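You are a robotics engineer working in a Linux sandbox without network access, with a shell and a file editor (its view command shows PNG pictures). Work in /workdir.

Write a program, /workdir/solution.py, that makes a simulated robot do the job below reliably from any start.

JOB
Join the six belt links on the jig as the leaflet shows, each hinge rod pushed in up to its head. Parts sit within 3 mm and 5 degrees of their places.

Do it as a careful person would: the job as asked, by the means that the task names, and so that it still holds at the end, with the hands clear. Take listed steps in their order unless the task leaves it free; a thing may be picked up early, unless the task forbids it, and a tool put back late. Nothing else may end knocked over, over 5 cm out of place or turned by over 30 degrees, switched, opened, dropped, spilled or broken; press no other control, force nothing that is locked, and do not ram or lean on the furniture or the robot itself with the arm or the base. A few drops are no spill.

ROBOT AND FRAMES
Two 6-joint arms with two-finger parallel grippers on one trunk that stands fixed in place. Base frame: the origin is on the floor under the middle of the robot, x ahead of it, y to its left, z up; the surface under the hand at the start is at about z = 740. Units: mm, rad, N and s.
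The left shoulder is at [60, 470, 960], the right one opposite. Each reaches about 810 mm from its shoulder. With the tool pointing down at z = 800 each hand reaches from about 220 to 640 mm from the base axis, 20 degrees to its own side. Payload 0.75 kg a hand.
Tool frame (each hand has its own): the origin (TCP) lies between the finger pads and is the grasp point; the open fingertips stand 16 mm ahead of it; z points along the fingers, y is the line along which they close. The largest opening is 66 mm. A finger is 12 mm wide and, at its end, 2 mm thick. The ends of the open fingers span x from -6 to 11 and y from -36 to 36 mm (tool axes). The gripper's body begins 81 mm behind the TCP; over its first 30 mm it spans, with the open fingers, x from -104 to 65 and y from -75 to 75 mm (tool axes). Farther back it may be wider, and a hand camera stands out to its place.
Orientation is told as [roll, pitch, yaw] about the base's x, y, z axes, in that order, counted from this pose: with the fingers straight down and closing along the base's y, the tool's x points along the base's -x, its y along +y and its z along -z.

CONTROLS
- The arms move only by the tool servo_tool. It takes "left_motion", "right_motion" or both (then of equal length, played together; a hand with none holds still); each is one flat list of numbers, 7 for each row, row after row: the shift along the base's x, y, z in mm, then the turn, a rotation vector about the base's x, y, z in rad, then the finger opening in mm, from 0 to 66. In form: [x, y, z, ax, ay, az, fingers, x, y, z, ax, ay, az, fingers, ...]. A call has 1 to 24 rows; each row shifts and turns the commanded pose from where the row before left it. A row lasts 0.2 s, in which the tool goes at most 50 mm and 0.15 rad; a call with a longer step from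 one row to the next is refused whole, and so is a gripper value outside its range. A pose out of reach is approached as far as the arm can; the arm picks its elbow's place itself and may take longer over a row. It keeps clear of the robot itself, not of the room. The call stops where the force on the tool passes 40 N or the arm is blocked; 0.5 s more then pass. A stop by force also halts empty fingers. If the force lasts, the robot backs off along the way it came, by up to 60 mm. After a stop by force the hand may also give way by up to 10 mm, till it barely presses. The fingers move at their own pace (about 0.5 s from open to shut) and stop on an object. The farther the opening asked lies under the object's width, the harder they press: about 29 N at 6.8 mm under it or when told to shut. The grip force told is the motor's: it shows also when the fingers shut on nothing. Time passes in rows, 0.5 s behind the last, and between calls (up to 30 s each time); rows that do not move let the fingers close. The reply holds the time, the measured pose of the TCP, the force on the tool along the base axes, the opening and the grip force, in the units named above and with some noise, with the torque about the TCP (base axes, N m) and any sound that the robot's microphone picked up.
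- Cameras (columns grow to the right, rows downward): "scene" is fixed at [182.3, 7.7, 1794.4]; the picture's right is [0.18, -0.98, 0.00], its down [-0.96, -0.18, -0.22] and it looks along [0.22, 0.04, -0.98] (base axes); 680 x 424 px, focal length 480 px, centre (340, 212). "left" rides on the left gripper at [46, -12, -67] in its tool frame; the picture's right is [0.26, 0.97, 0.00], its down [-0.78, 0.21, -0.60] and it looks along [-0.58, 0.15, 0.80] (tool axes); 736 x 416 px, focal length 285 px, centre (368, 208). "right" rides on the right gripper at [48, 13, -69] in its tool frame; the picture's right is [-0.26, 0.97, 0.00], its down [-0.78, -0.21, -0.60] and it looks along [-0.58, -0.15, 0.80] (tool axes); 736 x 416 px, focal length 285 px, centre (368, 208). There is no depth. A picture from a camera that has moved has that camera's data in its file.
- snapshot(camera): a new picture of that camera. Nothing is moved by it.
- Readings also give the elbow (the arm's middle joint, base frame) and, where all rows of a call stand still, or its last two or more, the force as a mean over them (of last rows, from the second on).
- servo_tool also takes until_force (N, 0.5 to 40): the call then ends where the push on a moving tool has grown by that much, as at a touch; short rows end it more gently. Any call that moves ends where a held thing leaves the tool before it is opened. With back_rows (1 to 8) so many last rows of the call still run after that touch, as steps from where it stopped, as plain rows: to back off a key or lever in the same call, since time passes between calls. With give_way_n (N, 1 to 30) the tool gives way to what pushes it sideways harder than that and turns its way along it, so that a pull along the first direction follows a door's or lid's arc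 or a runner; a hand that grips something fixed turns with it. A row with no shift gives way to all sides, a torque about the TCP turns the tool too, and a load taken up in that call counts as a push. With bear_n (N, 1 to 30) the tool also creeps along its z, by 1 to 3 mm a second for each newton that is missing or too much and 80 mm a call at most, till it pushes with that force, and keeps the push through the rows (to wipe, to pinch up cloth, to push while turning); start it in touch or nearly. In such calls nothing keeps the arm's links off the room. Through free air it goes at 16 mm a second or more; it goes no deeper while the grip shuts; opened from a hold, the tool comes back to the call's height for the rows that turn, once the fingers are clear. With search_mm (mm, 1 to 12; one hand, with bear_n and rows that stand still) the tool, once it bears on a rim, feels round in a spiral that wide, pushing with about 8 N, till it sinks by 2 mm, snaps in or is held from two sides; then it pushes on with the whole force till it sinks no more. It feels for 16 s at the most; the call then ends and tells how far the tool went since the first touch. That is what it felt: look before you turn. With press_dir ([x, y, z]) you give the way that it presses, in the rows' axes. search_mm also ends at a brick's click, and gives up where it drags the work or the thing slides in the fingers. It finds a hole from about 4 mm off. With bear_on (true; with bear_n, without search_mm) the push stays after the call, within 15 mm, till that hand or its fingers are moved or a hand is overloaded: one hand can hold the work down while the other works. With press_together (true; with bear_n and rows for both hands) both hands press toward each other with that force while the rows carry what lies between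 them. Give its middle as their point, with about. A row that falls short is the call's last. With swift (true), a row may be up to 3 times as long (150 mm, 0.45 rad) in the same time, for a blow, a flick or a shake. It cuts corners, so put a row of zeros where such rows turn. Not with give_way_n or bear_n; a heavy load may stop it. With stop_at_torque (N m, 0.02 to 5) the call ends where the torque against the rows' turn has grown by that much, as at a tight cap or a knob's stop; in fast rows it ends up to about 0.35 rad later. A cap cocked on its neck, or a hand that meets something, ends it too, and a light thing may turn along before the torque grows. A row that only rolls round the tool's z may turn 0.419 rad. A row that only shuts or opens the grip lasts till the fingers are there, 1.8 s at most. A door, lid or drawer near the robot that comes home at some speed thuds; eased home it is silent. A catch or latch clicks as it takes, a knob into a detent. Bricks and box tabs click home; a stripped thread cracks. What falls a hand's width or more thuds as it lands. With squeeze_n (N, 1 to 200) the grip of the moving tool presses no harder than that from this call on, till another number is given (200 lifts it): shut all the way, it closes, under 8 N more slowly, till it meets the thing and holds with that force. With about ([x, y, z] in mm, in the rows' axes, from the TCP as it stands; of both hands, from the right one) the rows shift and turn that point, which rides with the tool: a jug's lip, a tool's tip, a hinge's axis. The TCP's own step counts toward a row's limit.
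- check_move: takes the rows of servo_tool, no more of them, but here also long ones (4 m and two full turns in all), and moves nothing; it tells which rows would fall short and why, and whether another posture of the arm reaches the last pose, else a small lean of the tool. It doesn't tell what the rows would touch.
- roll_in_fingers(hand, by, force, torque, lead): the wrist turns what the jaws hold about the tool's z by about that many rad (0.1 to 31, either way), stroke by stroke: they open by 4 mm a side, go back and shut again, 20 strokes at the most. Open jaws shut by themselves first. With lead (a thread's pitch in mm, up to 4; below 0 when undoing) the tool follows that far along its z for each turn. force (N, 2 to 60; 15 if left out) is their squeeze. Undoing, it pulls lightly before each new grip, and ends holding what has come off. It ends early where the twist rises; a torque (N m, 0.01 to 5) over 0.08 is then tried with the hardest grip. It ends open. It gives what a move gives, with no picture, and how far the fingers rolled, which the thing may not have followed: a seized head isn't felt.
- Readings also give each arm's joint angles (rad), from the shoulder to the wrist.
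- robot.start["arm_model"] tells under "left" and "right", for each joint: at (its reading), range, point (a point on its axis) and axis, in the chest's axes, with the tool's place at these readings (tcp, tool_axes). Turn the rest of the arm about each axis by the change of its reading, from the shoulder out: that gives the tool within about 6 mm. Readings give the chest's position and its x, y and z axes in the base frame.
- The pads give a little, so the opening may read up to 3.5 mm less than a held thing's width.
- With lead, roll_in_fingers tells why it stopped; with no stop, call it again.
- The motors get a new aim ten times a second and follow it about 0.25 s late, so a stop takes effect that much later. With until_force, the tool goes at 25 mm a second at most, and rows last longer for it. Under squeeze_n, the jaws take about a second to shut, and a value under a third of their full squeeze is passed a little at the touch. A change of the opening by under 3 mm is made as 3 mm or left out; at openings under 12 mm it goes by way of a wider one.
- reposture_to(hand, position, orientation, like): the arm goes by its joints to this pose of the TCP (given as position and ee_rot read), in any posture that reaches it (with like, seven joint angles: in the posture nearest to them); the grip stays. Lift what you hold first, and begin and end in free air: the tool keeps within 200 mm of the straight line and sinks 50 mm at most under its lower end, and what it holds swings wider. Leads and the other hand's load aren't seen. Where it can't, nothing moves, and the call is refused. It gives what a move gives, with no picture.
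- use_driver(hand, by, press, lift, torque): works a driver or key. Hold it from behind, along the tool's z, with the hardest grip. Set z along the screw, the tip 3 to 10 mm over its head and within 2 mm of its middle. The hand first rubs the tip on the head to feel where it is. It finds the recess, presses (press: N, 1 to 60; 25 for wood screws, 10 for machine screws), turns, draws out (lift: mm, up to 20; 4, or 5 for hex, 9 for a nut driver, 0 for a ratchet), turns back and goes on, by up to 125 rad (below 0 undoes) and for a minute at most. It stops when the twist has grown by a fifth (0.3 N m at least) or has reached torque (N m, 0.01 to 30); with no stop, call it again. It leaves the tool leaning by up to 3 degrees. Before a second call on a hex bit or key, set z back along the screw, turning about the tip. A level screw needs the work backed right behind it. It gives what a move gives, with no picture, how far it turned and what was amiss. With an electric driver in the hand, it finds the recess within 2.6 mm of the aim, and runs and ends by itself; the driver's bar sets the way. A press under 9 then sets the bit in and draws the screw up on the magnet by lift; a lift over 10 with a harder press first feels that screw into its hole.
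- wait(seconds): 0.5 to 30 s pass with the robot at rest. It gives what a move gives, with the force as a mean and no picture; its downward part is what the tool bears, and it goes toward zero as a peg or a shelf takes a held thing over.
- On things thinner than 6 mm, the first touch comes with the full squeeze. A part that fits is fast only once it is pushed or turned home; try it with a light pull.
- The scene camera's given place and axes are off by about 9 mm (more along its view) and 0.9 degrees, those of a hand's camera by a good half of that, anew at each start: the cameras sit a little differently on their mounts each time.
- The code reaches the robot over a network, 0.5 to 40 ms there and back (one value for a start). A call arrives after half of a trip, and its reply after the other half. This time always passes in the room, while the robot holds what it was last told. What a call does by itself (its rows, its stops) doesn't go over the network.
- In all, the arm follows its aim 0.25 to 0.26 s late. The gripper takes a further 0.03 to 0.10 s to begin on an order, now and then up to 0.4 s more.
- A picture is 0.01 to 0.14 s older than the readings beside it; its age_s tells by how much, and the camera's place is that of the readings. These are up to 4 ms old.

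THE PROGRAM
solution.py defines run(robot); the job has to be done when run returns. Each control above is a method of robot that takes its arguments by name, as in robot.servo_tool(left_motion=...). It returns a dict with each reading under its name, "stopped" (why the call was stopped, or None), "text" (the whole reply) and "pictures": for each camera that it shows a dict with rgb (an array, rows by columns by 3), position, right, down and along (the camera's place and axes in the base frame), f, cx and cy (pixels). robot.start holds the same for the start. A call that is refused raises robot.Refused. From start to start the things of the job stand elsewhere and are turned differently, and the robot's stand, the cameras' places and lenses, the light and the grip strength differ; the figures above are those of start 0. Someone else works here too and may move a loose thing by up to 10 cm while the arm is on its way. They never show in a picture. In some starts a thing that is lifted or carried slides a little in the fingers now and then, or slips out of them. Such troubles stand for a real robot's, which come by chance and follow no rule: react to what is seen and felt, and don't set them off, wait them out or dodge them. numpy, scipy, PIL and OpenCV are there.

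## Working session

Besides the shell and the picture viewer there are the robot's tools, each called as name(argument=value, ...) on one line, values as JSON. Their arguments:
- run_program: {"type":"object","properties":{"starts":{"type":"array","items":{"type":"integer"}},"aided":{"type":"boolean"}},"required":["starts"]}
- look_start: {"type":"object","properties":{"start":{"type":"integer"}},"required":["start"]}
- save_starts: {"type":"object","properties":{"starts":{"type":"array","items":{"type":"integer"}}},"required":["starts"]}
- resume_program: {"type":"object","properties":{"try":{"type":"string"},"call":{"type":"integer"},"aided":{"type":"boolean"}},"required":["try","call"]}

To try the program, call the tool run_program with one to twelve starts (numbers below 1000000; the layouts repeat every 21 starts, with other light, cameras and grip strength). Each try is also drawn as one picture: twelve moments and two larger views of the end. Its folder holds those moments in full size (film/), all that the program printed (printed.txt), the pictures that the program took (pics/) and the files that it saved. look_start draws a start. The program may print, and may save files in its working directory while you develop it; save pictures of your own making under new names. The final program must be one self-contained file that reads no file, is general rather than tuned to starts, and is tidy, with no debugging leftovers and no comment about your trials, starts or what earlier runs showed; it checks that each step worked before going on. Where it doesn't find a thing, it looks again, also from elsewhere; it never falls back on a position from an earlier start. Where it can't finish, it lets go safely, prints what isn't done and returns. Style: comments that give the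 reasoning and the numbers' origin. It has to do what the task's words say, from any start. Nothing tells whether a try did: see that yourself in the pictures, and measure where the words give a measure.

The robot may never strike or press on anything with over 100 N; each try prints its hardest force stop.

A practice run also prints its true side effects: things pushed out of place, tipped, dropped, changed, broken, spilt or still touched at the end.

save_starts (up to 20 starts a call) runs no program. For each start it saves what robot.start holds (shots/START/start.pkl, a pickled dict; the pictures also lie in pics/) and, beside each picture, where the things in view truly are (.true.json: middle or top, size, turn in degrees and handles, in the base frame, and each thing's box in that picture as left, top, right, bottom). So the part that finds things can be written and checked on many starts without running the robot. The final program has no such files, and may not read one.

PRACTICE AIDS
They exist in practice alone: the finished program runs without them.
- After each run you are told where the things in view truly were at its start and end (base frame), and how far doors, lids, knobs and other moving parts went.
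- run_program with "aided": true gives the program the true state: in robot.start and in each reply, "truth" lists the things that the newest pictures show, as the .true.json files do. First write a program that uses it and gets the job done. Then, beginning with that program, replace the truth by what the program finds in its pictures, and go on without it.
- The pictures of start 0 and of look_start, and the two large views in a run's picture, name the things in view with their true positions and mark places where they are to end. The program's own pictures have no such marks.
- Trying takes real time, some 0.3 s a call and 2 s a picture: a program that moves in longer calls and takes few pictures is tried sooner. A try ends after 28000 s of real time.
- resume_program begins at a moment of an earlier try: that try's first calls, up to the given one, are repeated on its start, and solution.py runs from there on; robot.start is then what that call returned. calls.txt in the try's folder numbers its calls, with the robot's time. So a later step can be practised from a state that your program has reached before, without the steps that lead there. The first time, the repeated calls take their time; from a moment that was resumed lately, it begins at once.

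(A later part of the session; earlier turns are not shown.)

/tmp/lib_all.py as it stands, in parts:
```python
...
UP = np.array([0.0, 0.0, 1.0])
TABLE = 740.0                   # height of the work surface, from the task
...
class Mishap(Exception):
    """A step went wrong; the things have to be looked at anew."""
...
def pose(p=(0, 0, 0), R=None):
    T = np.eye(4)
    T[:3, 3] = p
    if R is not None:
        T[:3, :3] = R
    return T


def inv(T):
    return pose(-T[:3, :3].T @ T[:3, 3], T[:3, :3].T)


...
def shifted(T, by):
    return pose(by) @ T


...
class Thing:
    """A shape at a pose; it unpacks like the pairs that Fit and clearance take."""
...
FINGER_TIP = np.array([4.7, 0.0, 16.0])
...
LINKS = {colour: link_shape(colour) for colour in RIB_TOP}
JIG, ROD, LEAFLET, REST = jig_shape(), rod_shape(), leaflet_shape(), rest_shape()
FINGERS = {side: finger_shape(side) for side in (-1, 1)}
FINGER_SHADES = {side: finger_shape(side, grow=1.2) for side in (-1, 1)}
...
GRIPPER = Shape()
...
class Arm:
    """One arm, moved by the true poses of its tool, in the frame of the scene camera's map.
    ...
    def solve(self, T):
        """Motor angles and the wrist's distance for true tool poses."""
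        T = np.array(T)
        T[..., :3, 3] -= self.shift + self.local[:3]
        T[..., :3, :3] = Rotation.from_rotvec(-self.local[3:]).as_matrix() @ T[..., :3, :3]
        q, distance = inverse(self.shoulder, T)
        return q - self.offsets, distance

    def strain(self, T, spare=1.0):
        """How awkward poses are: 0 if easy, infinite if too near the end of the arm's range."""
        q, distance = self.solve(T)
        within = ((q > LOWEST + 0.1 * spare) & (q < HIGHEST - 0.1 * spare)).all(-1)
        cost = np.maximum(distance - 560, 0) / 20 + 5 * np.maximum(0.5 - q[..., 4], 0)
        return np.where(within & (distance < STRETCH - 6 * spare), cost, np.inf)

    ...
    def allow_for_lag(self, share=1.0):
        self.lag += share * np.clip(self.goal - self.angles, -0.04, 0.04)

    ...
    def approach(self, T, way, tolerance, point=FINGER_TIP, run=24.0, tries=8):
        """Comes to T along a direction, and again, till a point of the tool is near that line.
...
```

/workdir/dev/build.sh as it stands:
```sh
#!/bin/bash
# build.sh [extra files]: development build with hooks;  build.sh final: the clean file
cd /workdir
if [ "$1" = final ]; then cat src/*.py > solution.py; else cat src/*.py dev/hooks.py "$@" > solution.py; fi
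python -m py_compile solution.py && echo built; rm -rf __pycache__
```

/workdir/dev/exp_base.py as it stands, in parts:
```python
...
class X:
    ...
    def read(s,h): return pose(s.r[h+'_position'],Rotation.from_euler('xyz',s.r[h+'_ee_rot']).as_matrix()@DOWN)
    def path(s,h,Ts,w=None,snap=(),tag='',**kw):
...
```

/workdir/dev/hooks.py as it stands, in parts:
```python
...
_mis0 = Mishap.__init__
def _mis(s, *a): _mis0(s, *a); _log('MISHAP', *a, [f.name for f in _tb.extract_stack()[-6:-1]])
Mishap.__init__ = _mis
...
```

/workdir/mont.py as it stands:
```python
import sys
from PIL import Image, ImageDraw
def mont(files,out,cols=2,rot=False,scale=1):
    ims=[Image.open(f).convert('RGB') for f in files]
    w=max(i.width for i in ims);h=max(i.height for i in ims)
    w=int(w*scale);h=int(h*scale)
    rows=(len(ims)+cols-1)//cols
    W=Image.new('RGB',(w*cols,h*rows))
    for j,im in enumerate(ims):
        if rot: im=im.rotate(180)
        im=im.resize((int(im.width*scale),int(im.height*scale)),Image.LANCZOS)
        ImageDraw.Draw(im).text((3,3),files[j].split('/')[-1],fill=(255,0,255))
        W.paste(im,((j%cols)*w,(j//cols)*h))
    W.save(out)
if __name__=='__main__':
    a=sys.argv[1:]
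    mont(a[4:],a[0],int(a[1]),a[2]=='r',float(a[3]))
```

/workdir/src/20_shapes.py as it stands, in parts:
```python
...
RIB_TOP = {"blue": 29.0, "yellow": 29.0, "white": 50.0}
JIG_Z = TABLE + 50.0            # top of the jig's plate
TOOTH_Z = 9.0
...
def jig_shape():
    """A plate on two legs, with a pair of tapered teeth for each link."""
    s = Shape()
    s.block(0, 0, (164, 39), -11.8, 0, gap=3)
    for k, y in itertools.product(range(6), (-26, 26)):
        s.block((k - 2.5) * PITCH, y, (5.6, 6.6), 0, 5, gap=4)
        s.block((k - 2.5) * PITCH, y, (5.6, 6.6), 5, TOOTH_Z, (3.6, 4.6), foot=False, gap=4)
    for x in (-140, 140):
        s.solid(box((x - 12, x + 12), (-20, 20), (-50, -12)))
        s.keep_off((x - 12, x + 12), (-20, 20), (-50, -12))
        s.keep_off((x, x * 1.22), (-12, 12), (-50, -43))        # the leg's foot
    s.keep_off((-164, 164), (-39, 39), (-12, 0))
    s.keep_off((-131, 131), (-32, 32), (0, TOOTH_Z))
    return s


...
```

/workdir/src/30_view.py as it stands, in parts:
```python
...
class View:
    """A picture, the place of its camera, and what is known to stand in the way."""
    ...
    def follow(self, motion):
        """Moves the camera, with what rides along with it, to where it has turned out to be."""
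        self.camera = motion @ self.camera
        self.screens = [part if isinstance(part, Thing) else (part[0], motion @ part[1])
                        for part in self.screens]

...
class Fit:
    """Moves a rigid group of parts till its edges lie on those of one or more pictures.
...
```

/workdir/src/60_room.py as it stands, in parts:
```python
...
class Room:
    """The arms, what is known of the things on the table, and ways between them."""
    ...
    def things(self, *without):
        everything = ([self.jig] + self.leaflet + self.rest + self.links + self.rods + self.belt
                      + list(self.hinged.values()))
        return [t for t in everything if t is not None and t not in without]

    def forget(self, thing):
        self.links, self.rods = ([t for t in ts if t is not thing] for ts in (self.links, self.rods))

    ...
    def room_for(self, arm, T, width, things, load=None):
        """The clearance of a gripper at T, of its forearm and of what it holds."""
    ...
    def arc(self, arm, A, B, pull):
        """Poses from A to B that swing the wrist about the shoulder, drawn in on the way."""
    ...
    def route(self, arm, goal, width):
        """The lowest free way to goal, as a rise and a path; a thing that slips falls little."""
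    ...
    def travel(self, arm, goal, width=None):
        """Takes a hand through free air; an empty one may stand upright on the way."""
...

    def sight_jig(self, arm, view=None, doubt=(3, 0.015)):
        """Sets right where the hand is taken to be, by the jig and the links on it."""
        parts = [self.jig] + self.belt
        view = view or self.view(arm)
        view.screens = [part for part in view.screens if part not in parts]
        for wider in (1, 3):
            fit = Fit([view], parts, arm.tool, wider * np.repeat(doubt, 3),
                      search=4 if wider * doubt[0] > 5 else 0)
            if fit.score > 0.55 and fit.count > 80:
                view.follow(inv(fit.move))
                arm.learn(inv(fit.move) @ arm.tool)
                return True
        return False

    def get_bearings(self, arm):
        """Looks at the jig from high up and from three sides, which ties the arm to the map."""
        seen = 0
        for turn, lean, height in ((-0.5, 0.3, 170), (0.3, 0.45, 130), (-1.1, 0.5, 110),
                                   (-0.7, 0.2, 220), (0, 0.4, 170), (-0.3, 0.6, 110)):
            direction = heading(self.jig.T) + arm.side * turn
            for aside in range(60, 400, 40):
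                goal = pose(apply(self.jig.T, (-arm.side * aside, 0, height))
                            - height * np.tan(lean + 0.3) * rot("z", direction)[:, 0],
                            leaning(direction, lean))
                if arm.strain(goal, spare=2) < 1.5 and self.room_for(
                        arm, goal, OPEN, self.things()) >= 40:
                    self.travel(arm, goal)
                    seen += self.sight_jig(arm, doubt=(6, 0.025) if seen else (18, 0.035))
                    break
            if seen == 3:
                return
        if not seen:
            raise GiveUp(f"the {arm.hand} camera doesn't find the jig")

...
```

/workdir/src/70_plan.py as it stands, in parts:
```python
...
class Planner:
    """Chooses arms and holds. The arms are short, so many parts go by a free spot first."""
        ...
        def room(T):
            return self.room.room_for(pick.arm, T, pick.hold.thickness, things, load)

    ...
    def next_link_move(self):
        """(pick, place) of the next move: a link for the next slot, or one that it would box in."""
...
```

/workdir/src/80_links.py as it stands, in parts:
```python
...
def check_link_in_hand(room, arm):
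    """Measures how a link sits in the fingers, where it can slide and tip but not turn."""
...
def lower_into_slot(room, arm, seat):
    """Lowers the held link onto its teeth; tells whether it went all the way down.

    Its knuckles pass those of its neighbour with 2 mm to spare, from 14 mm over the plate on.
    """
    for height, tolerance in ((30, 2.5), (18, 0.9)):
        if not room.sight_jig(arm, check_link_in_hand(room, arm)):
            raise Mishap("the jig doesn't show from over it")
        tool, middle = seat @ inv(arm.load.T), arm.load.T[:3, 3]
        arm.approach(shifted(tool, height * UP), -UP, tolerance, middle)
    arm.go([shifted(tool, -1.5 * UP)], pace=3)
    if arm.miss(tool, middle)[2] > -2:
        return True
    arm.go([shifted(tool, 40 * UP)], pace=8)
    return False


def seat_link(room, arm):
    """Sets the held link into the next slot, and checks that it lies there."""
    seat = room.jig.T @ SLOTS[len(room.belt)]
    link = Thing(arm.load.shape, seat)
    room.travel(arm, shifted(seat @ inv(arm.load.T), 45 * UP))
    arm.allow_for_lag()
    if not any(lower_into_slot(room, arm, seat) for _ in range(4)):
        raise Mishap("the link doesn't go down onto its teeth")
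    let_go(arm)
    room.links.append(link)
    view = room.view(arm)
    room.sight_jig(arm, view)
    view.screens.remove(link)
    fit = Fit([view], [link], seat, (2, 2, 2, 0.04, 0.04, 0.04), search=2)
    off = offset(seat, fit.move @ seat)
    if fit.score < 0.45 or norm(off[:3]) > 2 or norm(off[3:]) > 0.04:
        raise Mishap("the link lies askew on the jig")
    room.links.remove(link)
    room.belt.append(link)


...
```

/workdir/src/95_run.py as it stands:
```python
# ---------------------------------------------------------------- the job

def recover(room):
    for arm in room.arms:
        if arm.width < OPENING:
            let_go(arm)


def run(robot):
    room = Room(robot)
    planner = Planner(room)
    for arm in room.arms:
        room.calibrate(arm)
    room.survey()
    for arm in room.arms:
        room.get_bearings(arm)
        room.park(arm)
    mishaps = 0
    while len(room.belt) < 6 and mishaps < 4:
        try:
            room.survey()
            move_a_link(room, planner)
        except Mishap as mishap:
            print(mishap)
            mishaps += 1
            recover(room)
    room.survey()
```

```bash
cd /workdir; grep -B7 -m1 MISHAP runs/011_start9/log.txt | cut -c1-170; grep -B7 -m1 MISHAP runs/011_start1/log.txt| cut -c1-170; sed -n '/TAKE white/,+22p' runs/011_start4/log.txt | head -24 | cut -c1-170; tail -1 runs/011_start4/log.txt
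```

```text
[48|137]     fit10 look_closely sc 0.76 n 309 mv [-0.   0.1  0.3][-0.1 -0.6 -0.2] sd [0.1 0.1 0.2][0.2 0.1 0.1]
[51|145]     approach left ok=True n=3 miss [-0.3  0.6 -0.5] turn [0.3 0.6 0.4] lag [  1.   -7.    1.  -12.2 -17.6  12.2] F [ 0.4 -0.7  2.6]
[54|148]     grip left 0 -> 3.9 miss before [ 0.3  0.3 -1.4] F [ 0.4 -0.3  5.9]
[57|151]     fit11 check_link_in_hand sc 0.74 n 235 mv [-0.1 -0.   1. ][-1.3 -0.3 -0.1] sd [0.1 0.1 0.2][0.1 0.3 0.1]
[61|158]     fit12 check_link_in_hand sc 0.75 n 235 mv [0.  0.  0.1][ 0.   0.6 -0.2] sd [0.1 0.1 0.2][0.1 0.3 0.1]
[61|158]     fit13 sight_jig sc 0.90 n 70 mv [ 1.5 -1.1  3.8][-0.3  0.3 -0. ] sd [0.8 0.8 0.5][0.4 0.5 0.2]
[61|158]     fit14 sight_jig sc 0.91 n 69 mv [ 1.3 -1.4  3.8][-0.4  0.5 -0.1] sd [1.1 0.9 0.5][0.5 0.8 0.2]
[61|158] MISHAP the jig doesn't show from over it ['run', 'move_a_link', 'seat_link', '<genexpr>', 'lower_into_slot']
[85|220]     fit16 look_closely sc 0.64 n 335 mv [-0.1  0.7  0.2][-0.3  0.5  0.3] sd [0.1 0.2 0.2][0.2 0.2 0.1]
[86|223]     approach left ok=True n=1 miss [0.1 1.  0.3] turn [ 0.1  0.4 -0.2] lag [  0.2  14.3 -15.2   9.5   3.  -16.4] F [ 0.3 -1.7  2.1]
[89|227]     grip left 0 -> 3.8 miss before [ 0.4  0.  -1.2] F [-2.3  1.5  5.7]
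[92|229]     fit17 check_link_in_hand sc 0.64 n 281 mv [-0.9  0.1  0.7][-0.5  0.2 -0.4] sd [0.1 0.1 0.1][0.1 0.2 0.1]
[96|234]     fit18 check_link_in_hand sc 0.66 n 282 mv [ 0.1 -0.  -0.1][-0.5 -0.  -0.1] sd [0.1 0.1 0.1][0.1 0.2 0.1]
[96|234]     fit19 sight_jig sc 0.82 n 63 mv [2.4 0.4 2.4][-0.4  0.1 -0.5] sd [0.9 0.7 0.9][0.5 0.6 0.2]
[96|234]     fit20 sight_jig sc 0.83 n 62 mv [2.5 0.7 3.7][-0.   0.  -0.5] sd [1.1 1.3 2.7][1.2 0.9 0.3]
[96|234] MISHAP the jig doesn't show from over it ['run', 'move_a_link', 'seat_link', '<genexpr>', 'lower_into_slot']
[80|203] TAKE white left cost 0.2 at [558.1 119.1 740. ] lean 28 tip [ 0.   8.  35.3] w 22.0 slide [0. 0. 0.] way [-0. -0. -1.]
[85|223]     fit19 look_closely sc 0.76 n 260 mv [-1.4  0.5  4.6][ 0.1 -1.  -0. ] sd [0.1 0.3 0.4][0.5 0.1 0.1]
[86|226]     approach left ok=True n=1 miss [ 1.9 -1.4 -1.4] turn [ 0.  -0.5  0.3] lag [  2.8 -17.3  14.6   2.5 -24.7  10.4] F [ 0.7 -0.5  2.7]
[88|226]     fit20 look_closely sc 0.76 n 326 mv [0.4 0.1 0.2][ 0.2 -0.1  0.1] sd [0.1 0.2 0.2][0.2 0.1 0.1]
[92|236]     approach left ok=True n=4 miss [0.7 1.7 0.2] turn [-0.1  0.1  0.4] lag [ -4.3 -14.7  17.7   0.3 -43.3   9.4] F [ 0.7 -0.3  2. ]
[98|243]     grip left 0 -> 4.0 miss before [-0.1 -0.1 -0.6] F [-7.6  3.5  0.9]
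[101|245]     fit21 check_link_in_hand sc 0.69 n 323 mv [0.2 0.1 0. ][ 0.1 -0.2  0. ] sd [0.1 0.1 0.2][0.1 0.2 0.1]
[106|256]     fit22 check_link_in_hand sc 0.70 n 322 mv [ 0.2 -0.   0. ][ 0.  -0.1  0. ] sd [0.1 0.1 0.2][0.1 0.2 0.1]
[106|256]     fit23 sight_jig sc 0.34 n 312 mv [0.3 2.  1. ][0.7 0.8 0.4] sd [0.8 0.8 0.3][0.4 0.4 0.1]
[106|256]     fit24 sight_jig sc 0.70 n 289 mv [-0.6 -0.8  5.5][ 0.1  1.4 -0.4] sd [0.6 0.3 0.3][0.2 0.3 0.1]
[106|256]       learn left n=5 off [ 1.8 -2.2 -2.  36.7  6.6 -0.5] shift [ 19.4 -35.9   1.7] local [-2.  -0.9  0.6][ 0.2 -0.6 -0.2]
[107|259]     approach left ok=True n=1 miss [-0.9 -0.4 -1.3] turn [0.7 0.5 0.1] lag [ -3.1   3.8 -13.2   7.1  -6.2  -8.1] F [0.7 0.2 1.4]
[109|260]     fit25 check_link_in_hand sc 0.68 n 323 mv [-0.  0.  0.][ 0.   0.1 -0. ] sd [0.1 0.1 0.2][0.1 0.2 0.1]
[109|260]     fit26 sight_jig sc 0.71 n 352 mv [0.6 0.1 0.1][-0.  -0.2  0.1] sd [0.3 0.2 0.2][0.1 0.2 0.1]
[109|260]       learn left n=5 off [ 1.8 -2.2 -2.  36.7  6.6 -0.5] shift [ 19.4 -35.9   1.7] local [-1.4 -1.   1. ][ 0.2 -0.4 -0.2]
[111|265]     approach left ok=True n=2 miss [ 0.3  0.2 -0.7] turn [0.2 0.1 0.3] lag [ -3.    9.6 -20.5  -0.5   3.8   0. ] F [ 1.3 -1.2  1.4]
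[113|269]     grip left 22.0 -> 22.1 miss before [ 0.3  0.8 -1.1] F [ 0.7 -1.1 -0.9]
[116|272]     fit27 sight_jig sc 0.71 n 376 mv [ 0.4  0.7 -0.2][ 0.1 -0.2 -0. ] sd [0.4 0.3 0.2][0.1 0.3 0.1]
[116|272]       learn left n=5 off [ 1.8 -2.2 -2.  36.7  6.6 -0.5] shift [ 19.4 -35.9   1.7] local [-1.  -1.7  1. ][ 0.2 -0.2 -0.1]
[116|272]     fit28 seat_link sc 0.70 n 260 mv [ 0.3 -0.3  0.4][ 0.6  0.3 -0.1] sd [0.1 0.3 0.4][0.6 0.1 0.2]
[120|287] SURVEY belt 2 hinged [] links [('b', 612, 309), ('b', 471, 314), ('y', 302, 359), ('w', 418, 522)] rods 5
[120|287] TAKE blue left cost 0.1 at [471.3 314.4 740. ] lean 28 tip [ 0.   8.  20.3] w 22.0 slide [0. 0. 0.] way [-0. -0. -1.]
[125|307]     fit29 look_closely sc 0.74 n 272 mv [-1.9 -0.8  2.1][ 0.4 -0.2  0. ] sd [0.1 0.3 0.4][0.4 0.2 0.1]
[192|437] TAKE white left cost 0.3 at [418.4 522.  740. ] lean 35 tip [ 0.   8.  35.9] w 22.0 slide [0. 0. 0.] way [-0. -0. -1.]
[300|671] END real 622 cpu 80 pics 57
```

```bash
cd /workdir; python mont.py my/a.png 2 n 0.5 runs/011_start9/f013a.jpg runs/011_start1/f019a.jpg runs/011_start4/f024a.jpg runs/011_start4/f027a.jpg; grep -h "sight_jig" runs/011_start4/log.txt | cut -c1-130 | tail -22
```

```text
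[68|174]     fit16 sight_jig sc 0.90 n 113 mv [-0.9  2.3  4.2][ 0.1  0.1 -0.1] sd [0.6 0.3 0.5][0.2 0.4 0.1]
[76|189]     fit17 sight_jig sc 0.85 n 110 mv [ 0.4  0.4 -0.2][-0.1 -0.1  0.1] sd [0.7 0.6 0.4][0.3 0.5 0.1]
[106|256]     fit23 sight_jig sc 0.34 n 312 mv [0.3 2.  1. ][0.7 0.8 0.4] sd [0.8 0.8 0.3][0.4 0.4 0.1]
[106|256]     fit24 sight_jig sc 0.70 n 289 mv [-0.6 -0.8  5.5][ 0.1  1.4 -0.4] sd [0.6 0.3 0.3][0.2 0.3 0.1]
[109|260]     fit26 sight_jig sc 0.71 n 352 mv [0.6 0.1 0.1][-0.  -0.2  0.1] sd [0.3 0.2 0.2][0.1 0.2 0.1]
[116|272]     fit27 sight_jig sc 0.71 n 376 mv [ 0.4  0.7 -0.2][ 0.1 -0.2 -0. ] sd [0.4 0.3 0.2][0.1 0.3 0.1]
[141|328]     fit33 sight_jig sc 0.38 n 522 mv [-0.7  1.4  0.4][0.2 0.2 0.1] sd [0.2 0.2 0.1][0.1 0.2 0.1]
[141|328]     fit34 sight_jig sc 0.70 n 579 mv [-1.9 -1.2  3.8][-0.1  0.3  0.1] sd [0.1 0.1 0.1][0.  0.1 0. ]
[145|335]     fit36 sight_jig sc 0.71 n 441 mv [ 0.4 -0.   0.1][-0. -0.  0.] sd [0.1 0.1 0.1][0.  0.1 0. ]
[152|347]     fit37 sight_jig sc 0.74 n 608 mv [-0.3  0.3 -0.1][ 0.  0. -0.] sd [0.1 0.1 0.1][0.  0.1 0. ]
[178|407]     fit43 sight_jig sc 0.59 n 660 mv [-0.9  1.4  2.3][-0.1  0.1 -0.3] sd [0.1 0.1 0.1][0.  0.1 0. ]
[182|413]     fit45 sight_jig sc 0.67 n 577 mv [-0.4  0.1  0.1][0.1 0.  0.2] sd [0.1 0.1 0.1][0.  0.1 0. ]
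[188|422]     fit46 sight_jig sc 0.70 n 679 mv [-0.   0.3 -0.1][ 0.  -0.2  0. ] sd [0.2 0.1 0.1][0.  0.1 0. ]
[212|480]     fit52 sight_jig sc 0.43 n 632 mv [-0.9  1.4  1. ][ 0.3 -0.6 -0.2] sd [0.3 0.2 0.3][0.1 0.2 0.1]
[212|480]     fit53 sight_jig sc 0.68 n 637 mv [-1.6 -2.5  2.7][ 0.3 -0.5  0. ] sd [0.2 0.1 0.2][0.1 0.1 0.1]
[216|486]     fit55 sight_jig sc 0.66 n 573 mv [ 0.1  0.  -0. ][ 0. -0.  0.] sd [0.2 0.1 0.2][0.1 0.1 0.1]
[223|499]     fit56 sight_jig sc 0.71 n 648 mv [-0.9  0.2  1.6][-0.6  0.4 -0.2] sd [0.2 0.1 0.3][0.1 0.1 0.1]
[250|560]     fit62 sight_jig sc 0.71 n 115 mv [ 0.9 -0.5  0.6][0.8 0.  0.1] sd [0.6 0.8 0.7][0.2 0.3 0.3]
[284|636]     fit67 sight_jig sc 0.37 n 328 mv [1.1 1.7 2.5][ 0.5 -0.4  0.5] sd [0.7 0.2 0.7][0.2 0.5 0.2]
[284|636]     fit68 sight_jig sc 0.70 n 311 mv [ 0.7 -2.5  3. ][ 0.   0.8 -0.2] sd [0.5 0.1 0.5][0.1 0.3 0.1]
[287|640]     fit70 sight_jig sc 0.72 n 344 mv [0.1 0.4 1.5][-0.5 -0.1  0. ] sd [0.2 0.1 0.3][0.1 0.2 0.1]
[296|656]     fit71 sight_jig sc 0.68 n 425 mv [ 0.9 -0.3 -0.6][ 0.2 -0.5  0.1] sd [0.3 0.1 0.2][0.1 0.2 0.1]
```

View /workdir/my/a.png

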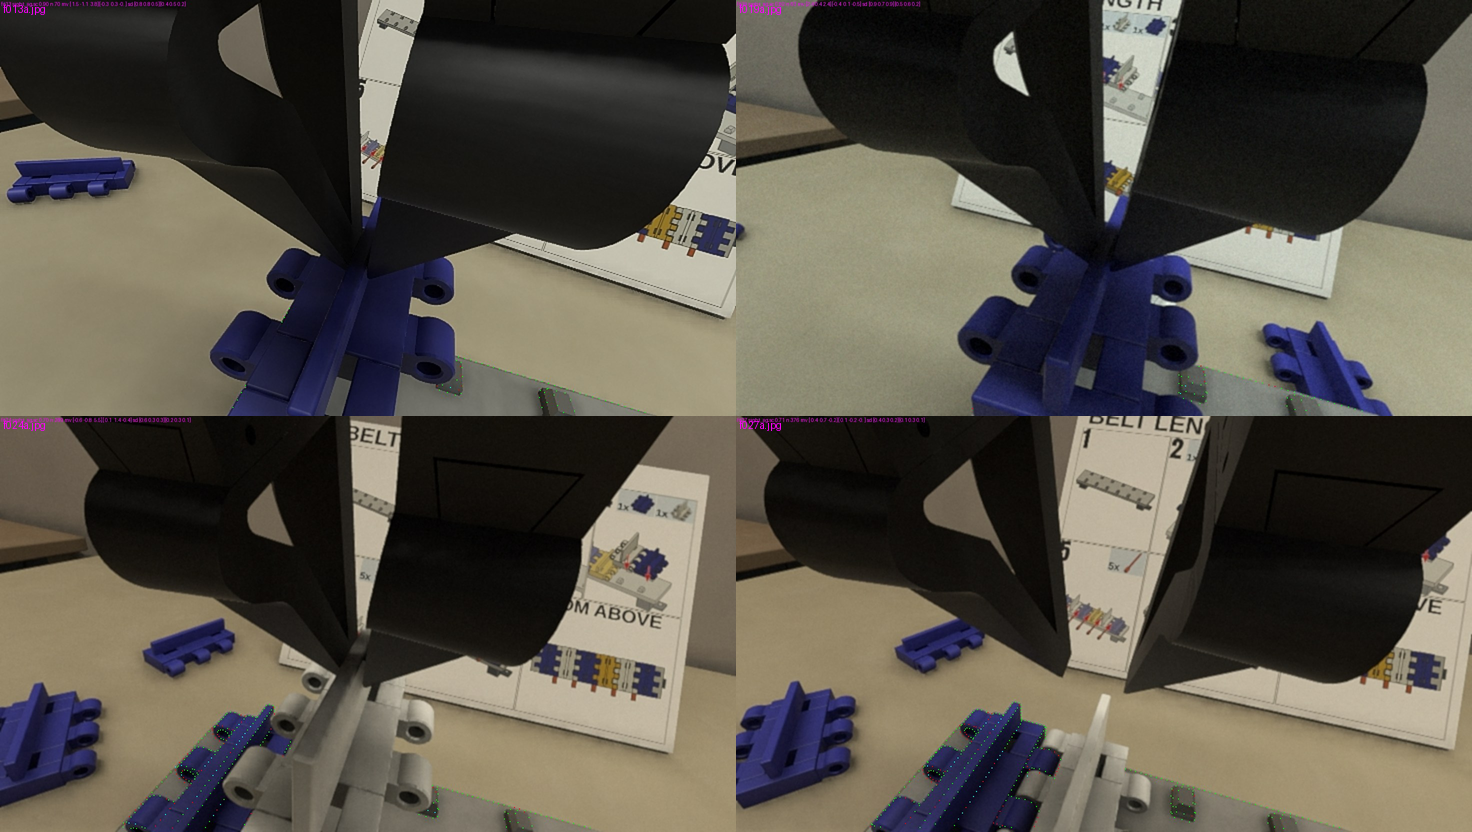

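```bash
cd /workdir; python - <<'E'
s=open('src/20_shapes.py').read()
s=s.replace("JIG_Z = TABLE + 50.0 ","JIG_Z = TABLE + 45.0 ").replace("(-20, 20), (-50, -12)","(-20, 20), (-45, -12)").replace("(-12, 12), (-50, -43)","(-12, 12), (-45, -38)")
open('src/20_shapes.py','w').write(s)
s=open('src/60_room.py').read()
a=s.index("    def sight_jig("); b=s.index("    def get_bearings(")
s=s[:a]+'''    def sight_jig(self, arm, view=None, doubt=(4, 0.015)):
        """Sets right where the hand is taken to be, by the jig and the links on it."""
        parts = [self.jig] + self.belt
        view = view or self.view(arm)
        view.screens = [part for part in view.screens if part not in parts]
        for wider in (1, 2.5):
            fit = Fit([view], parts, arm.tool, wider * np.repeat(doubt, 3),
                      search=4 if wider * doubt[0] > 2 else 0)
            if fit.score > 0.55 and fit.count > 40:
                view.follow(inv(fit.move))
                (arm.learn if fit.count > 250 else arm.correct)(inv(fit.move) @ arm.tool)
                return True
        return False

'''+s[b:]
open('src/60_room.py','w').write(s)
s=open('src/80_links.py').read()
s=s.replace('''    for height, tolerance in ((30, 2.5), (18, 0.9)):
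        if not room.sight_jig(arm, check_link_in_hand(room, arm)):
            raise Mishap("the jig doesn't show from over it")
        tool, middle = seat @ inv(arm.load.T), arm.load.T[:3, 3]
        arm.approach(shifted(tool, height * UP), -UP, tolerance, middle)
''','''    for height, tolerance in ((30, 2.5), (18, 2.0), (18, 0.9)):
        if height < 30:
            room.sight_jig(arm, check_link_in_hand(room, arm), doubt=(1, 0.005))
        tool, middle = seat @ inv(arm.load.T), arm.load.T[:3, 3]
        arm.approach(shifted(tool, height * UP), -UP, tolerance, middle)
''')
s=s.replace('''    room.travel(arm, shifted(seat @ inv(arm.load.T), 45 * UP))
    arm.allow_for_lag()
''','''    # From right over the slot the camera sees little of the jig, so it first looks from the front.
    for back, up in ((55, 35), (35, 45), (75, 60), (15, 45)):
        stand = seat @ pose((0, -back, up)) @ inv(arm.load.T)
        if np.isfinite(arm.strain(stand)) and room.room_for(
                arm, stand, arm.opening, room.things(), arm.load) > 12:
            room.travel(arm, stand)
            if room.sight_jig(arm, check_link_in_hand(room, arm)):
                break
    else:
        raise Mishap("the jig doesn't show past the link")
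    room.travel(arm, shifted(seat @ inv(arm.load.T), 45 * UP))
    arm.allow_for_lag()
''')
s=s.replace("    room.sight_jig(arm, view)\n    view.screens.remove(link)","    room.sight_jig(arm, view, doubt=(1, 0.005))\n    view.screens.remove(link)")
open('src/80_links.py','w').write(s)
s=open('src/95_run.py').read()
s=s.replace('''            mishaps += 1
''','''            mishaps += 1
            if any(arm.load for arm in room.arms) or "askew" in str(mishap):
                return
''')
open('src/95_run.py','w').write(s)
E
dev/build.sh
```

```text
built
```

run_program(starts=[9,1,7,16,0,3])

```text
start 9: the program ran to its end; ended at 616 s after 297 calls; force stops 0; side effects: none; picture: runs/012_start9/film.png
truly, at the start (base frame, mm): blue belt link middle [388.0, 367.0, 754.0], turned -25.0 degrees; white flight link middle [410.0, 560.0, 765.0], turned -98.0 degrees; blue belt link middle [569.0, 362.0, 754.0], turned -38.0 degrees; yellow marker link middle [294.0, 563.0, 754.0], turned 78.0 degrees; white flight link middle [330.0, 161.0, 765.0], turned -28.0 degrees; blue belt link middle [617.0, 610.0, 754.0], turned 37.0 degrees; hinge rod middle [343.0, 25.0, 769.0], turned -62.0 degrees; hinge rod middle [362.0, -10.0, 769.0], turned -62.0 degrees; hinge rod middle [381.0, -45.0, 769.0], turned -62.0 degrees; hinge rod middle [400.0, -80.0, 769.0], turned -62.0 degrees; hinge rod middle [419.0, -115.0, 769.0], turned -62.0 degrees; notched rod rest middle [389.0, -40.0, 755.0], turned -62.0 degrees
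truly, at the end (base frame, mm): blue belt link middle [480.0, 185.0, 799.0], turned 90.0 degrees; white flight link middle [480.0, 85.0, 810.0], turned 90.0 degrees; blue belt link middle [480.0, 285.0, 799.0], turned -90.0 degrees; yellow marker link middle [480.0, 135.0, 799.0], turned -90.0 degrees; white flight link middle [480.0, 235.0, 810.0], turned -90.0 degrees; blue belt link middle [480.0, 35.0, 799.0], turned 90.0 degrees; hinge rod middle [343.0, 25.0, 769.0], turned -62.0 degrees; hinge rod middle [362.0, -10.0, 769.0], turned -62.0 degrees; hinge rod middle [381.0, -45.0, 769.0], turned -62.0 degrees; hinge rod middle [400.0, -80.0, 769.0], turned -62.0 degrees; hinge rod middle [419.0, -115.0, 769.0], turned -62.0 degrees; spares box lid flap middle [425.0, -981.0, 741.0], turned to 0.0 degrees (shut 90.0, open 0.0)
truly, parts that move: spares box lid flap turns from 90 (shut) to 0 (open) degrees: 0 at the start, 0 to 0 on the way, 0 at the end

start 1: the program ran to its end; ended at 233 s after 99 calls; force stops 0; side effects: bt link1 is still touched; picture: runs/012_start1/film.png
truly, at the start (base frame, mm): blue belt link middle [520.0, 430.0, 754.0], turned 131.0 degrees; white flight link middle [559.0, 37.0, 765.0], turned -114.0 degrees; blue belt link middle [559.0, -65.0, 754.0], turned -94.0 degrees; yellow marker link middle [334.0, 396.0, 754.0], turned 43.0 degrees; white flight link middle [397.0, -15.0, 765.0], turned 159.0 degrees; blue belt link middle [523.0, 211.0, 754.0], turned -78.0 degrees; hinge rod middle [425.0, -278.0, 769.0], turned -122.0 degrees; hinge rod middle [404.0, -312.0, 769.0], turned -122.0 degrees; hinge rod middle [383.0, -346.0, 769.0], turned -122.0 degrees; hinge rod middle [362.0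, -380.0, 769.0], turned -122.0 degrees; hinge rod middle [341.0, -414.0, 769.0], turned -122.0 degrees; notched rod rest middle [391.0, -351.0, 755.0], turned -122.0 degrees
truly, at the end (base frame, mm): blue belt link middle [520.0, 430.0, 754.0], turned 131.0 degrees; white flight link middle [589.0, 41.0, 782.0], turned -113.0 degrees; blue belt link middle [559.0, -65.0, 754.0], turned -94.0 degrees; yellow marker link middle [334.0, 396.0, 754.0], turned 43.0 degrees; white flight link middle [397.0, -15.0, 765.0], turned 159.0 degrees; blue belt link middle [480.0, 85.0, 799.0], turned -90.0 degrees; hinge rod middle [425.0, -278.0, 769.0], turned -122.0 degrees; hinge rod middle [404.0, -312.0, 769.0], turned -122.0 degrees; hinge rod middle [383.0, -346.0, 769.0], turned -122.0 degrees; hinge rod middle [362.0, -380.0, 769.0], turned -122.0 degrees; hinge rod middle [341.0, -414.0, 769.0], turned -122.0 degrees; leaflet middle [769.0, 92.0, 873.0], turned -92.0 degrees; notched rod rest middle [391.0, -351.0, 755.0], turned -122.0 degrees
the left hand finds no free way

start 7: the program ran to its end; ended at 498 s after 217 calls; force stops 0; side effects: none; picture: runs/012_start7/film.png
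truly, at the start (base frame, mm): blue belt link middle [627.0, 282.0, 754.0], turned 41.0 degrees; white flight link middle [659.0, 72.0, 765.0], turned 147.0 degrees; blue belt link middle [406.0, 12.0, 754.0], turned 125.0 degrees; yellow marker link middle [455.0, 141.0, 754.0], turned -51.0 degrees; white flight link middle [641.0, -188.0, 765.0], turned -32.0 degrees; blue belt link middle [514.0, 317.0, 754.0], turned 7.0 degrees; hinge rod middle [344.0, -288.0, 769.0], turned -54.0 degrees; hinge rod middle [367.0, -320.0, 769.0], turned -54.0 degrees; hinge rod middle [391.0, -352.0, 769.0], turned -54.0 degrees; hinge rod middle [414.0, -385.0, 769.0], turned -54.0 degrees; hinge rod middle [438.0, -417.0, 769.0], turned -54.0 degrees; notched rod rest middle [398.0, -347.0, 755.0], turned -54.0 degrees
truly, at the end (base frame, mm): blue belt link middle [627.0, 282.0, 754.0], turned 41.0 degrees; white flight link middle [659.0, 72.0, 765.0], turned 147.0 degrees; blue belt link middle [530.0, 35.0, 799.0], turned 90.0 degrees; yellow marker link middle [440.0, 129.0, 754.0], turned -54.0 degrees; white flight link middle [530.0, -15.0, 810.0], turned -90.0 degrees; blue belt link middle [530.0, -65.0, 799.0], turned -90.0 degrees; hinge rod middle [344.0, -288.0, 769.0], turned -54.0 degrees; hinge rod middle [367.0, -320.0, 769.0], turned -54.0 degrees; hinge rod middle [391.0, -352.0, 769.0], turned -54.0 degrees; hinge rod middle [414.0, -385.0, 769.0], turned -54.0 degrees; hinge rod middle [438.0, -417.0, 769.0], turned -54.0 degrees; leaflet middle [839.0, -53.0, 873.0], turned -94.0 degrees
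the right arm stopped: stopped in row 4 (right hand): the held thing left the tool; the commanded pose is now the measured one

start 16: the program ran to its end; ended at 879 s after 385 calls; force stops 0; side effects: none; picture: runs/012_start16/film.png
truly, at the start (base frame, mm): blue belt link middle [449.0, 34.0, 754.0], turned 2.0 degrees; white flight link middle [613.0, 51.0, 765.0], turned 140.0 degrees; blue belt link middle [628.0, 176.0, 754.0], turned -30.0 degrees; yellow marker link middle [336.0, 397.0, 754.0], turned -166.0 degrees; white flight link middle [389.0, -76.0, 765.0], turned 166.0 degrees; blue belt link middle [646.0, 287.0, 754.0], turned -94.0 degrees; hinge rod middle [330.0, -175.0, 769.0], turned -95.0 degrees; hinge rod middle [326.0, -214.0, 769.0], turned -95.0 degrees; hinge rod middle [323.0, -254.0, 769.0], turned -95.0 degrees; hinge rod middle [319.0, -294.0, 769.0], turned -95.0 degrees; hinge rod middle [315.0, -334.0, 769.0], turned -95.0 degrees; notched rod rest middle [332.0, -255.0, 755.0], turned -95.0 degrees
truly, at the end (base frame, mm): blue belt link middle [530.0, 85.0, 799.0], turned 90.0 degrees; white flight link middle [530.0, 35.0, 810.0], turned 90.0 degrees; blue belt link middle [530.0, -165.0, 799.0], turned -90.0 degrees; yellow marker link middle [530.0, -65.0, 799.0], turned -90.0 degrees; white flight link middle [530.0, -115.0, 810.0], turned 90.0 degrees; blue belt link middle [530.0, -15.0, 799.0], turned -90.0 degrees; hinge rod middle [330.0, -175.0, 769.0], turned -95.0 degrees; hinge rod middle [326.0, -214.0, 769.0], turned -95.0 degrees; hinge rod middle [323.0, -254.0, 769.0], turned -95.0 degrees; hinge rod middle [319.0, -294.0, 769.0], turned -95.0 degrees; hinge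 rod middle [315.0, -334.0, 769.0], turned -95.0 degrees
the part isn't where it was

start 0: the program ran to its end; ended at 801 s after 368 calls; force stops 0; side effects: none; picture: runs/012_start0/film.png
truly, at the start (base frame, mm): blue belt link middle [590.0, 338.0, 754.0], turned -174.0 degrees; white flight link middle [424.0, 423.0, 765.0], turned 11.0 degrees; blue belt link middle [384.0, 58.0, 754.0], turned -138.0 degrees; yellow marker link middle [331.0, 224.0, 754.0], turned -14.0 degrees; white flight link middle [559.0, 129.0, 765.0], turned -48.0 degrees; blue belt link middle [486.0, 294.0, 754.0], turned -145.0 degrees; hinge rod middle [415.0, -193.0, 769.0], turned -103.0 degrees; hinge rod middle [406.0, -232.0, 769.0], turned -103.0 degrees; hinge rod middle [396.0, -271.0, 769.0], turned -103.0 degrees; hinge rod middle [387.0, -310.0, 769.0], turned -103.0 degrees; hinge rod middle [378.0, -349.0, 769.0], turned -103.0 degrees; notched rod rest middle [406.0, -273.0, 755.0], turned -103.0 degrees
truly, at the end (base frame, mm): blue belt link middle [480.0, -65.0, 799.0], turned 90.0 degrees; white flight link middle [480.0, 135.0, 810.0], turned -90.0 degrees; blue belt link middle [480.0, 85.0, 799.0], turned -90.0 degrees; yellow marker link middle [480.0, 35.0, 799.0], turned -90.0 degrees; white flight link middle [480.0, -15.0, 810.0], turned 90.0 degrees; blue belt link middle [480.0, 185.0, 799.0], turned 90.0 degrees; hinge rod middle [415.0, -193.0, 769.0], turned -103.0 degrees; hinge rod middle [406.0, -232.0, 769.0], turned -103.0 degrees; hinge rod middle [396.0, -271.0, 769.0], turned -103.0 degrees; hinge rod middle [387.0, -310.0, 769.0], turned -103.0 degrees; hinge rod middle [378.0, -349.0, 769.0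], turned -103.0 degrees

start 3: the program ran to its end; ended at 811 s after 370 calls; force stops 0; side effects: none; picture: runs/012_start3/film.png
truly, at the start (base frame, mm): blue belt link middle [614.0, 142.0, 754.0], turned -156.0 degrees; white flight link middle [374.0, 187.0, 765.0], turned 94.0 degrees; blue belt link middle [351.0, 50.0, 754.0], turned -133.0 degrees; yellow marker link middle [338.0, 289.0, 754.0], turned 93.0 degrees; white flight link middle [524.0, 330.0, 765.0], turned -167.0 degrees; blue belt link middle [632.0, 263.0, 754.0], turned -174.0 degrees; hinge rod middle [402.0, -270.0, 769.0], turned -69.0 degrees; hinge rod middle [416.0, -308.0, 769.0], turned -69.0 degrees; hinge rod middle [430.0, -345.0, 769.0], turned -69.0 degrees; hinge rod middle [444.0, -383.0, 769.0], turned -69.0 degrees; hinge rod middle [458.0, -420.0, 769.0], turned -69.0 degrees; notched rod rest middle [439.0, -342.0, 755.0], turned -69.0 degrees
truly, at the end (base frame, mm): blue belt link middle [530.0, 85.0, 799.0], turned -90.0 degrees; white flight link middle [530.0, 35.0, 810.0], turned 90.0 degrees; blue belt link middle [530.0, -15.0, 799.0], turned 90.0 degrees; yellow marker link middle [530.0, -65.0, 799.0], turned 90.0 degrees; white flight link middle [530.0, -115.0, 810.0], turned -90.0 degrees; blue belt link middle [530.0, -165.0, 799.0], turned -90.0 degrees; hinge rod middle [402.0, -270.0, 769.0], turned -69.0 degrees; hinge rod middle [416.0, -308.0, 769.0], turned -69.0 degrees; hinge rod middle [430.0, -345.0, 769.0], turned -69.0 degrees; hinge rod middle [444.0, -383.0, 769.0], turned -69.0 degrees; hinge rod middle [458.0, -420.0, 769.0], turned -69.0 degrees
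```

```bash
cd /workdir; grep -B10 -m1 MISHAP runs/012_start1/log.txt | cut -c1-170; echo; grep -B12 -m1 MISHAP runs/012_start7/log.txt| cut -c1-170; echo; grep -h "approach" runs/012_*/log.txt | awk '{print $4,$5}' | sort | uniq -c; grep -h "seat_link" runs/012_*/log.txt | cut -c1-100 | head -12; tail -qn1 runs/012*/log.txt
```

```text
[73|174]     fit18 sight_jig sc 0.87 n 107 mv [ 0.5  0.  -0.9][ 0.   0.1 -0. ] sd [0.4 0.4 0.3][0.2 0.2 0.1]
[73|174]     fit19 seat_link sc 0.66 n 269 mv [-0.3 -0.1 -1.2][ 0.1 -0.4 -0.3] sd [0.1 0.3 0.3][0.3 0.2 0.1]
[77|189] SURVEY belt 1 hinged [] links [('b', 492, 445), ('b', 526, -51), ('y', 306, 412), ('w', 367, -1), ('w', 527, 50)] rods 5
[77|189] TAKE white left cost 2.6 at [527.3  50.5 740. ] lean 28 tip [ 0.   8.  35.3] w 22.0 slide [32.  -0.2  0. ] way [-0. -0. -1.]
[82|213]     fit20 look_closely sc 0.75 n 289 mv [-0.8 -2.1  0.8][ 0.6  0.  -0.9] sd [0.1 0.3 0.4][0.4 0.1 0.1]
[84|218]     approach left ok=True n=2 miss [ 1.7 -0.5  1.9] turn [-0.2 -0.1  0.4] lag [ -8.8   9.2 -25.8  12.3   7.9  -5.8] F [-2.1  1.1  1.9]
[86|219]     fit21 look_closely sc 0.72 n 313 mv [ 0.5 -0.1 -0.1][-0.2 -0.   0. ] sd [0.1 0.2 0.2][0.2 0.1 0.1]
[87|222]     approach left ok=True n=1 miss [ 1.1  1.3 -0.4] turn [ 0.2 -0.1  0.4] lag [ -8.8   9.2 -25.8  12.3   7.9  -5.8] F [ 0.2 -1.1  2.5]
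[93|228]     grip left 0 -> 3.8 miss before [ 0.7 -1.2  1.7] F [-4.3  3.6  2.5]
[99|233]     fit22 check_link_in_hand sc 0.65 n 331 mv [-2.2 -0.1 -0.4][-0.2 -0.  -0.2] sd [0.1 0.1 0.2][0.1 0.1 0.1]
[99|233] MISHAP the left hand finds no free way ['run', 'run', 'move_a_link', 'set_on_table', 'travel']

[194|438]     fit45 sight_jig sc 0.77 n 414 mv [ 0.4  0.  -0.5][-0.1 -0.1 -0.1] sd [0.2 0.1 0.1][0.1 0.1 0. ]
[194|438]       learn right n=8 off [ -9.9  -5.2   2.4  51.6  40.3 -46.1] shift [25.   5.9 -0.8] local [-0.1 -0.4 -0.2][ 0.  -0.1 -0.1]
[194|438]     fit46 seat_link sc 0.67 n 260 mv [ 0.6  0.1 -0.9][0.3 0.6 0.2] sd [0.1 0.3 0.4][0.4 0.2 0.2]
[198|453] SURVEY belt 3 hinged [] links [('b', 643, 294), ('y', 470, 152), ('w', 676, 83)] rods 5
[198|453] TAKE yellow right cost 1.9 at [470.5 152.  740. ] lean 46 tip [  0.  -26.   21.6] w 22.0 slide [0. 0. 0.] way [-0. -0. -1.]
[203|477]     fit47 look_closely sc 0.74 n 307 mv [ 1.3 -0.4 -1.2][ 0.1 -0.2 -0.3] sd [0.1 0.3 0.3][0.3 0.1 0.1]
[206|485]     approach right ok=True n=3 miss [-1.5  0.1 -0.9] turn [0.1 0.1 0.1] lag [ -2.7  -6.  -29.5  21.9  14.3 -20.9] F [-3.9 -7.5  2.3]
[208|486]     fit48 look_closely sc 0.67 n 414 mv [ 0.1 -0.1  0.3][ 0.1 -0.1  0. ] sd [0.1 0.2 0.1][0.1 0.1 0.1]
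[209|489]     approach right ok=True n=1 miss [-1.8  0.8  0. ] turn [0.1 0.1 0.2] lag [ -2.7  -6.  -29.5  21.9  14.3 -20.9] F [-3.1 -8.3  3.4]
[213|494]     grip right 0 -> 4.1 miss before [-1.5 -0.7 -1.2] F [-4.1 -8.9  3.2]
[216|496]     fit49 check_link_in_hand sc 0.63 n 205 mv [ 0.5 -0.   0.4][0.5 0.4 0.2] sd [0.1 0.1 0.2][0.2 0.3 0.2]
[217|498] STOPPED stopped in row 4 (right hand): the held thing left the tool; the commanded pose is now the measured one
[217|498] MISHAP the right arm stopped: stopped in row 4 (right hand): the held thing left the tool; the commanded pose is now the measured one ['run', 'move_a_link', 'se

      1 ok=False n=8
     86 ok=True n=1
     65 ok=True n=2
     14 ok=True n=3
      5 ok=True n=4
      2 ok=True n=5
      1 ok=True n=8
[79|184]     fit19 seat_link sc 0.75 n 360 mv [ 0.   0.3 -1.1][ 0.2 -0.2  0.1] sd [0.1 0.2 0.2][0.3 
[135|299]     fit34 seat_link sc 0.75 n 295 mv [-0.   0.2  0.2][-0.1  0.3 -0. ] sd [0.1 0.3 0.4][0.4
[175|382]     fit45 seat_link sc 0.69 n 390 mv [-0.3  0.6 -1.1][ 0.3 -0.1  0.1] sd [0.1 0.2 0.3][0.3
[219|474]     fit56 seat_link sc 0.71 n 375 mv [ 0.2 -0.3  0.3][-0.3  0.2  0.3] sd [0.1 0.2 0.3][0.3
[296|639]     fit72 seat_link sc 0.69 n 234 mv [ 0.1 -0.9  0.3][-0.   0.1  0.4] sd [0.1 0.3 0.4][0.5
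[364|786]     fit88 seat_link sc 0.66 n 313 mv [-0.1  0.7 -1. ][0.  0.1 0.1] sd [0.1 0.3 0.4][0.4 0.
[73|174]     fit19 seat_link sc 0.66 n 269 mv [-0.3 -0.1 -1.2][ 0.1 -0.4 -0.3] sd [0.1 0.3 0.3][0.3 
[113|273]     fit24 seat_link sc 0.74 n 302 mv [-0.2 -0.1 -0.9][0.5 0.3 0.1] sd [0.1 0.2 0.2][0.3 0.
[154|355]     fit35 seat_link sc 0.75 n 216 mv [ 0.2 -1.   0.2][ 0.8  0.2 -0.3] sd [0.1 0.4 0.4][0.5
[193|440]     fit46 seat_link sc 0.65 n 396 mv [-0.2  0.4 -0.4][-0.2  0.1 -0.1] sd [0.1 0.2 0.2][0.2
[263|600]     fit62 seat_link sc 0.66 n 286 mv [ 0.6 -0.3 -0.2][-0.4  0.2 -0.2] sd [0.1 0.2 0.3][0.4
[310|714]     fit74 seat_link sc 0.68 n 315 mv [-0.5 -0.1 -0.1][ 0.4 -0.2  0.1] sd [0.1 0.2 0.4][0.5
[368|801] END real 853 cpu 87 pics 70
[99|233] END real 227 cpu 34 pics 21
[385|879] END real 939 cpu 122 pics 75
[370|811] END real 856 cpu 96 pics 73
[217|498] END real 505 cpu 61 pics 42
[297|616] END real 646 cpu 70 pics 58
```

```bash
cd /workdir; cat >> dev/dbg.py <<'E'
_SH = dict(JIG=JIG, ROD=ROD, LEAFLET=LEAFLET, REST=REST, GRIPPER=GRIPPER, **LINKS, **{f'F{k}': v for k, v in FINGERS.items()}, **{f'S{k}': v for k, v in FINGER_SHADES.items()})
def load_state(path):
    def u(o):
        if isinstance(o, tuple) and isinstance(o[0], str) and o[0] == 'T': return Thing(_SH[o[1]], o[2])
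        if isinstance(o, tuple) and isinstance(o[0], str) and o[0] == 'A':
            a = Arm.__new__(Arm); vars(a).update({k: u(v) for k, v in o[1].items()}); a.robot = None; return a
        if isinstance(o, list): return [u(v) for v in o]
        if isinstance(o, dict): return {k: u(v) for k, v in o.items()}
        return o
    room = Room.__new__(Room); vars(room).update(u(pickle.load(open(path, 'rb')))); room.robot = None
    return room
def load_fit(path):
    d=pickle.load(open(path,'rb'))
    d['views']=[View(dict(rgb=r,f=f,cx=c[0]+.5,cy=c[1]+.5),cam,[(_SH[a],b) for a,b in sc if a]) for r,f,c,cam,sc in d['views']]
    d['parts']=[(_SH[a],b) for a,b in d['parts']]
    return d
E
sed -i "s/def _mis(s, \*a): _mis0(s, \*a); _log/def _mis(s, *a): _mis0(s, *a); _D['room'] and _save(_D['room'], ''); _log/" dev/hooks.py
python - <<'E'
import sys; sys.path.insert(0,'dev')
from dbg import *
room=load_state('runs/012_start1/state_77.pkl'); P=Planner(room)
p,place=P.next_link_move(); a=p.arm; print(place[:3,3],room.jig.T[:3,3])
d=load_fit('runs/012_start1/f022.pkl')
tool=d['pivot']@inv(pose(FINGER_TIP)); a.angles=a.goal=a.solve(tool)[0]; room.forget(p.thing); a.load=Thing(p.thing.shape,inv(tool)@d['move']@d['parts'][0][1])
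print(a.solve(tool),tool[:3,3],p.tool[:3,3])
G=shifted(place@inv(a.load.T),35*UP); th=room.things()
print([room.room_for(a,T,0,th,a.load) for T in (tool,G)], a.solve(G))
print(room.route(a,G,0) is None)
for rise,pull in ((0,0),(40,0),(70,0)):
    z=min(tool[2,3],G[2,3])+rise; A,B=(shifted(T,UP*max(z-T[2,3],0)) for T in (tool,G)); path=[A]+room.arc(a,A,B,pull)
    q,d=a.solve(path); print(np.c_[d,a.strain(path,0.2),[room.room_for(a,T,5,th,a.load) for T in path]].T)
E
```

```text
[292. -80. 740.] [449.12 -26.48 785.  ]
(array([-0.72,  1.12,  0.63,  0.16,  0.92, -0.35]), np.float64(591.381570777447)) [562.03  51.24 807.65] [531.54  48.63 791.68]
[np.float64(18.418133943739754), np.float64(26.717166111703307)] (array([-1.25,  0.9 ,  1.01,  0.43,  0.92, -1.05]), np.float64(556.61345572156))
False
[[591.38 589.21 587.03 584.86 582.68 580.51 578.33 576.16 573.99 571.81 569.64 567.47 565.29 563.12 560.95 558.78 556.61]
 [  1.57   1.46   1.35   1.24   1.13   1.03   0.92   0.81   0.7    0.59   0.48   0.37   0.26   0.16   0.05   0.     0.  ]
 [ 18.42   4.06  -1.31  -2.67  -3.77  -4.79  -5.81  -5.97  -5.44  -4.26  -3.08  -3.31  -4.26  -1.87   8.45  19.02  26.72]]
[[594.86 592.63 590.4  588.16 585.93 583.69 581.45 579.21 576.96 574.72 572.47 570.22 567.97 565.71 563.46 561.21 558.95]
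 [  1.74   1.63   1.52   1.41   1.3    1.18   1.07   0.96   0.85   0.74   0.62   0.51   0.4    0.29   0.17   0.06   0.  ]
 [ 18.42  10.85   3.94   3.32   3.22   2.94   2.71   2.65   2.73   2.8    2.88   3.01   3.2    7.43   8.45  19.02  29.18]]
[[599.2  596.98 594.76 592.54 590.31 588.09 585.86 583.62 581.39 579.16 576.92 574.68 572.44 570.2  567.95 565.71 563.46]
 [  1.96   1.85   1.74   1.63   1.52   1.4    1.29   1.18   1.07   0.96   0.85   0.73   0.62   0.51   0.4    0.29   0.17]
 [ 29.03  24.94  21.31  28.93  28.88  29.13  32.58  32.65  32.73  32.8   32.88  32.95  33.03  33.18  37.27  37.3   40.  ]]
```

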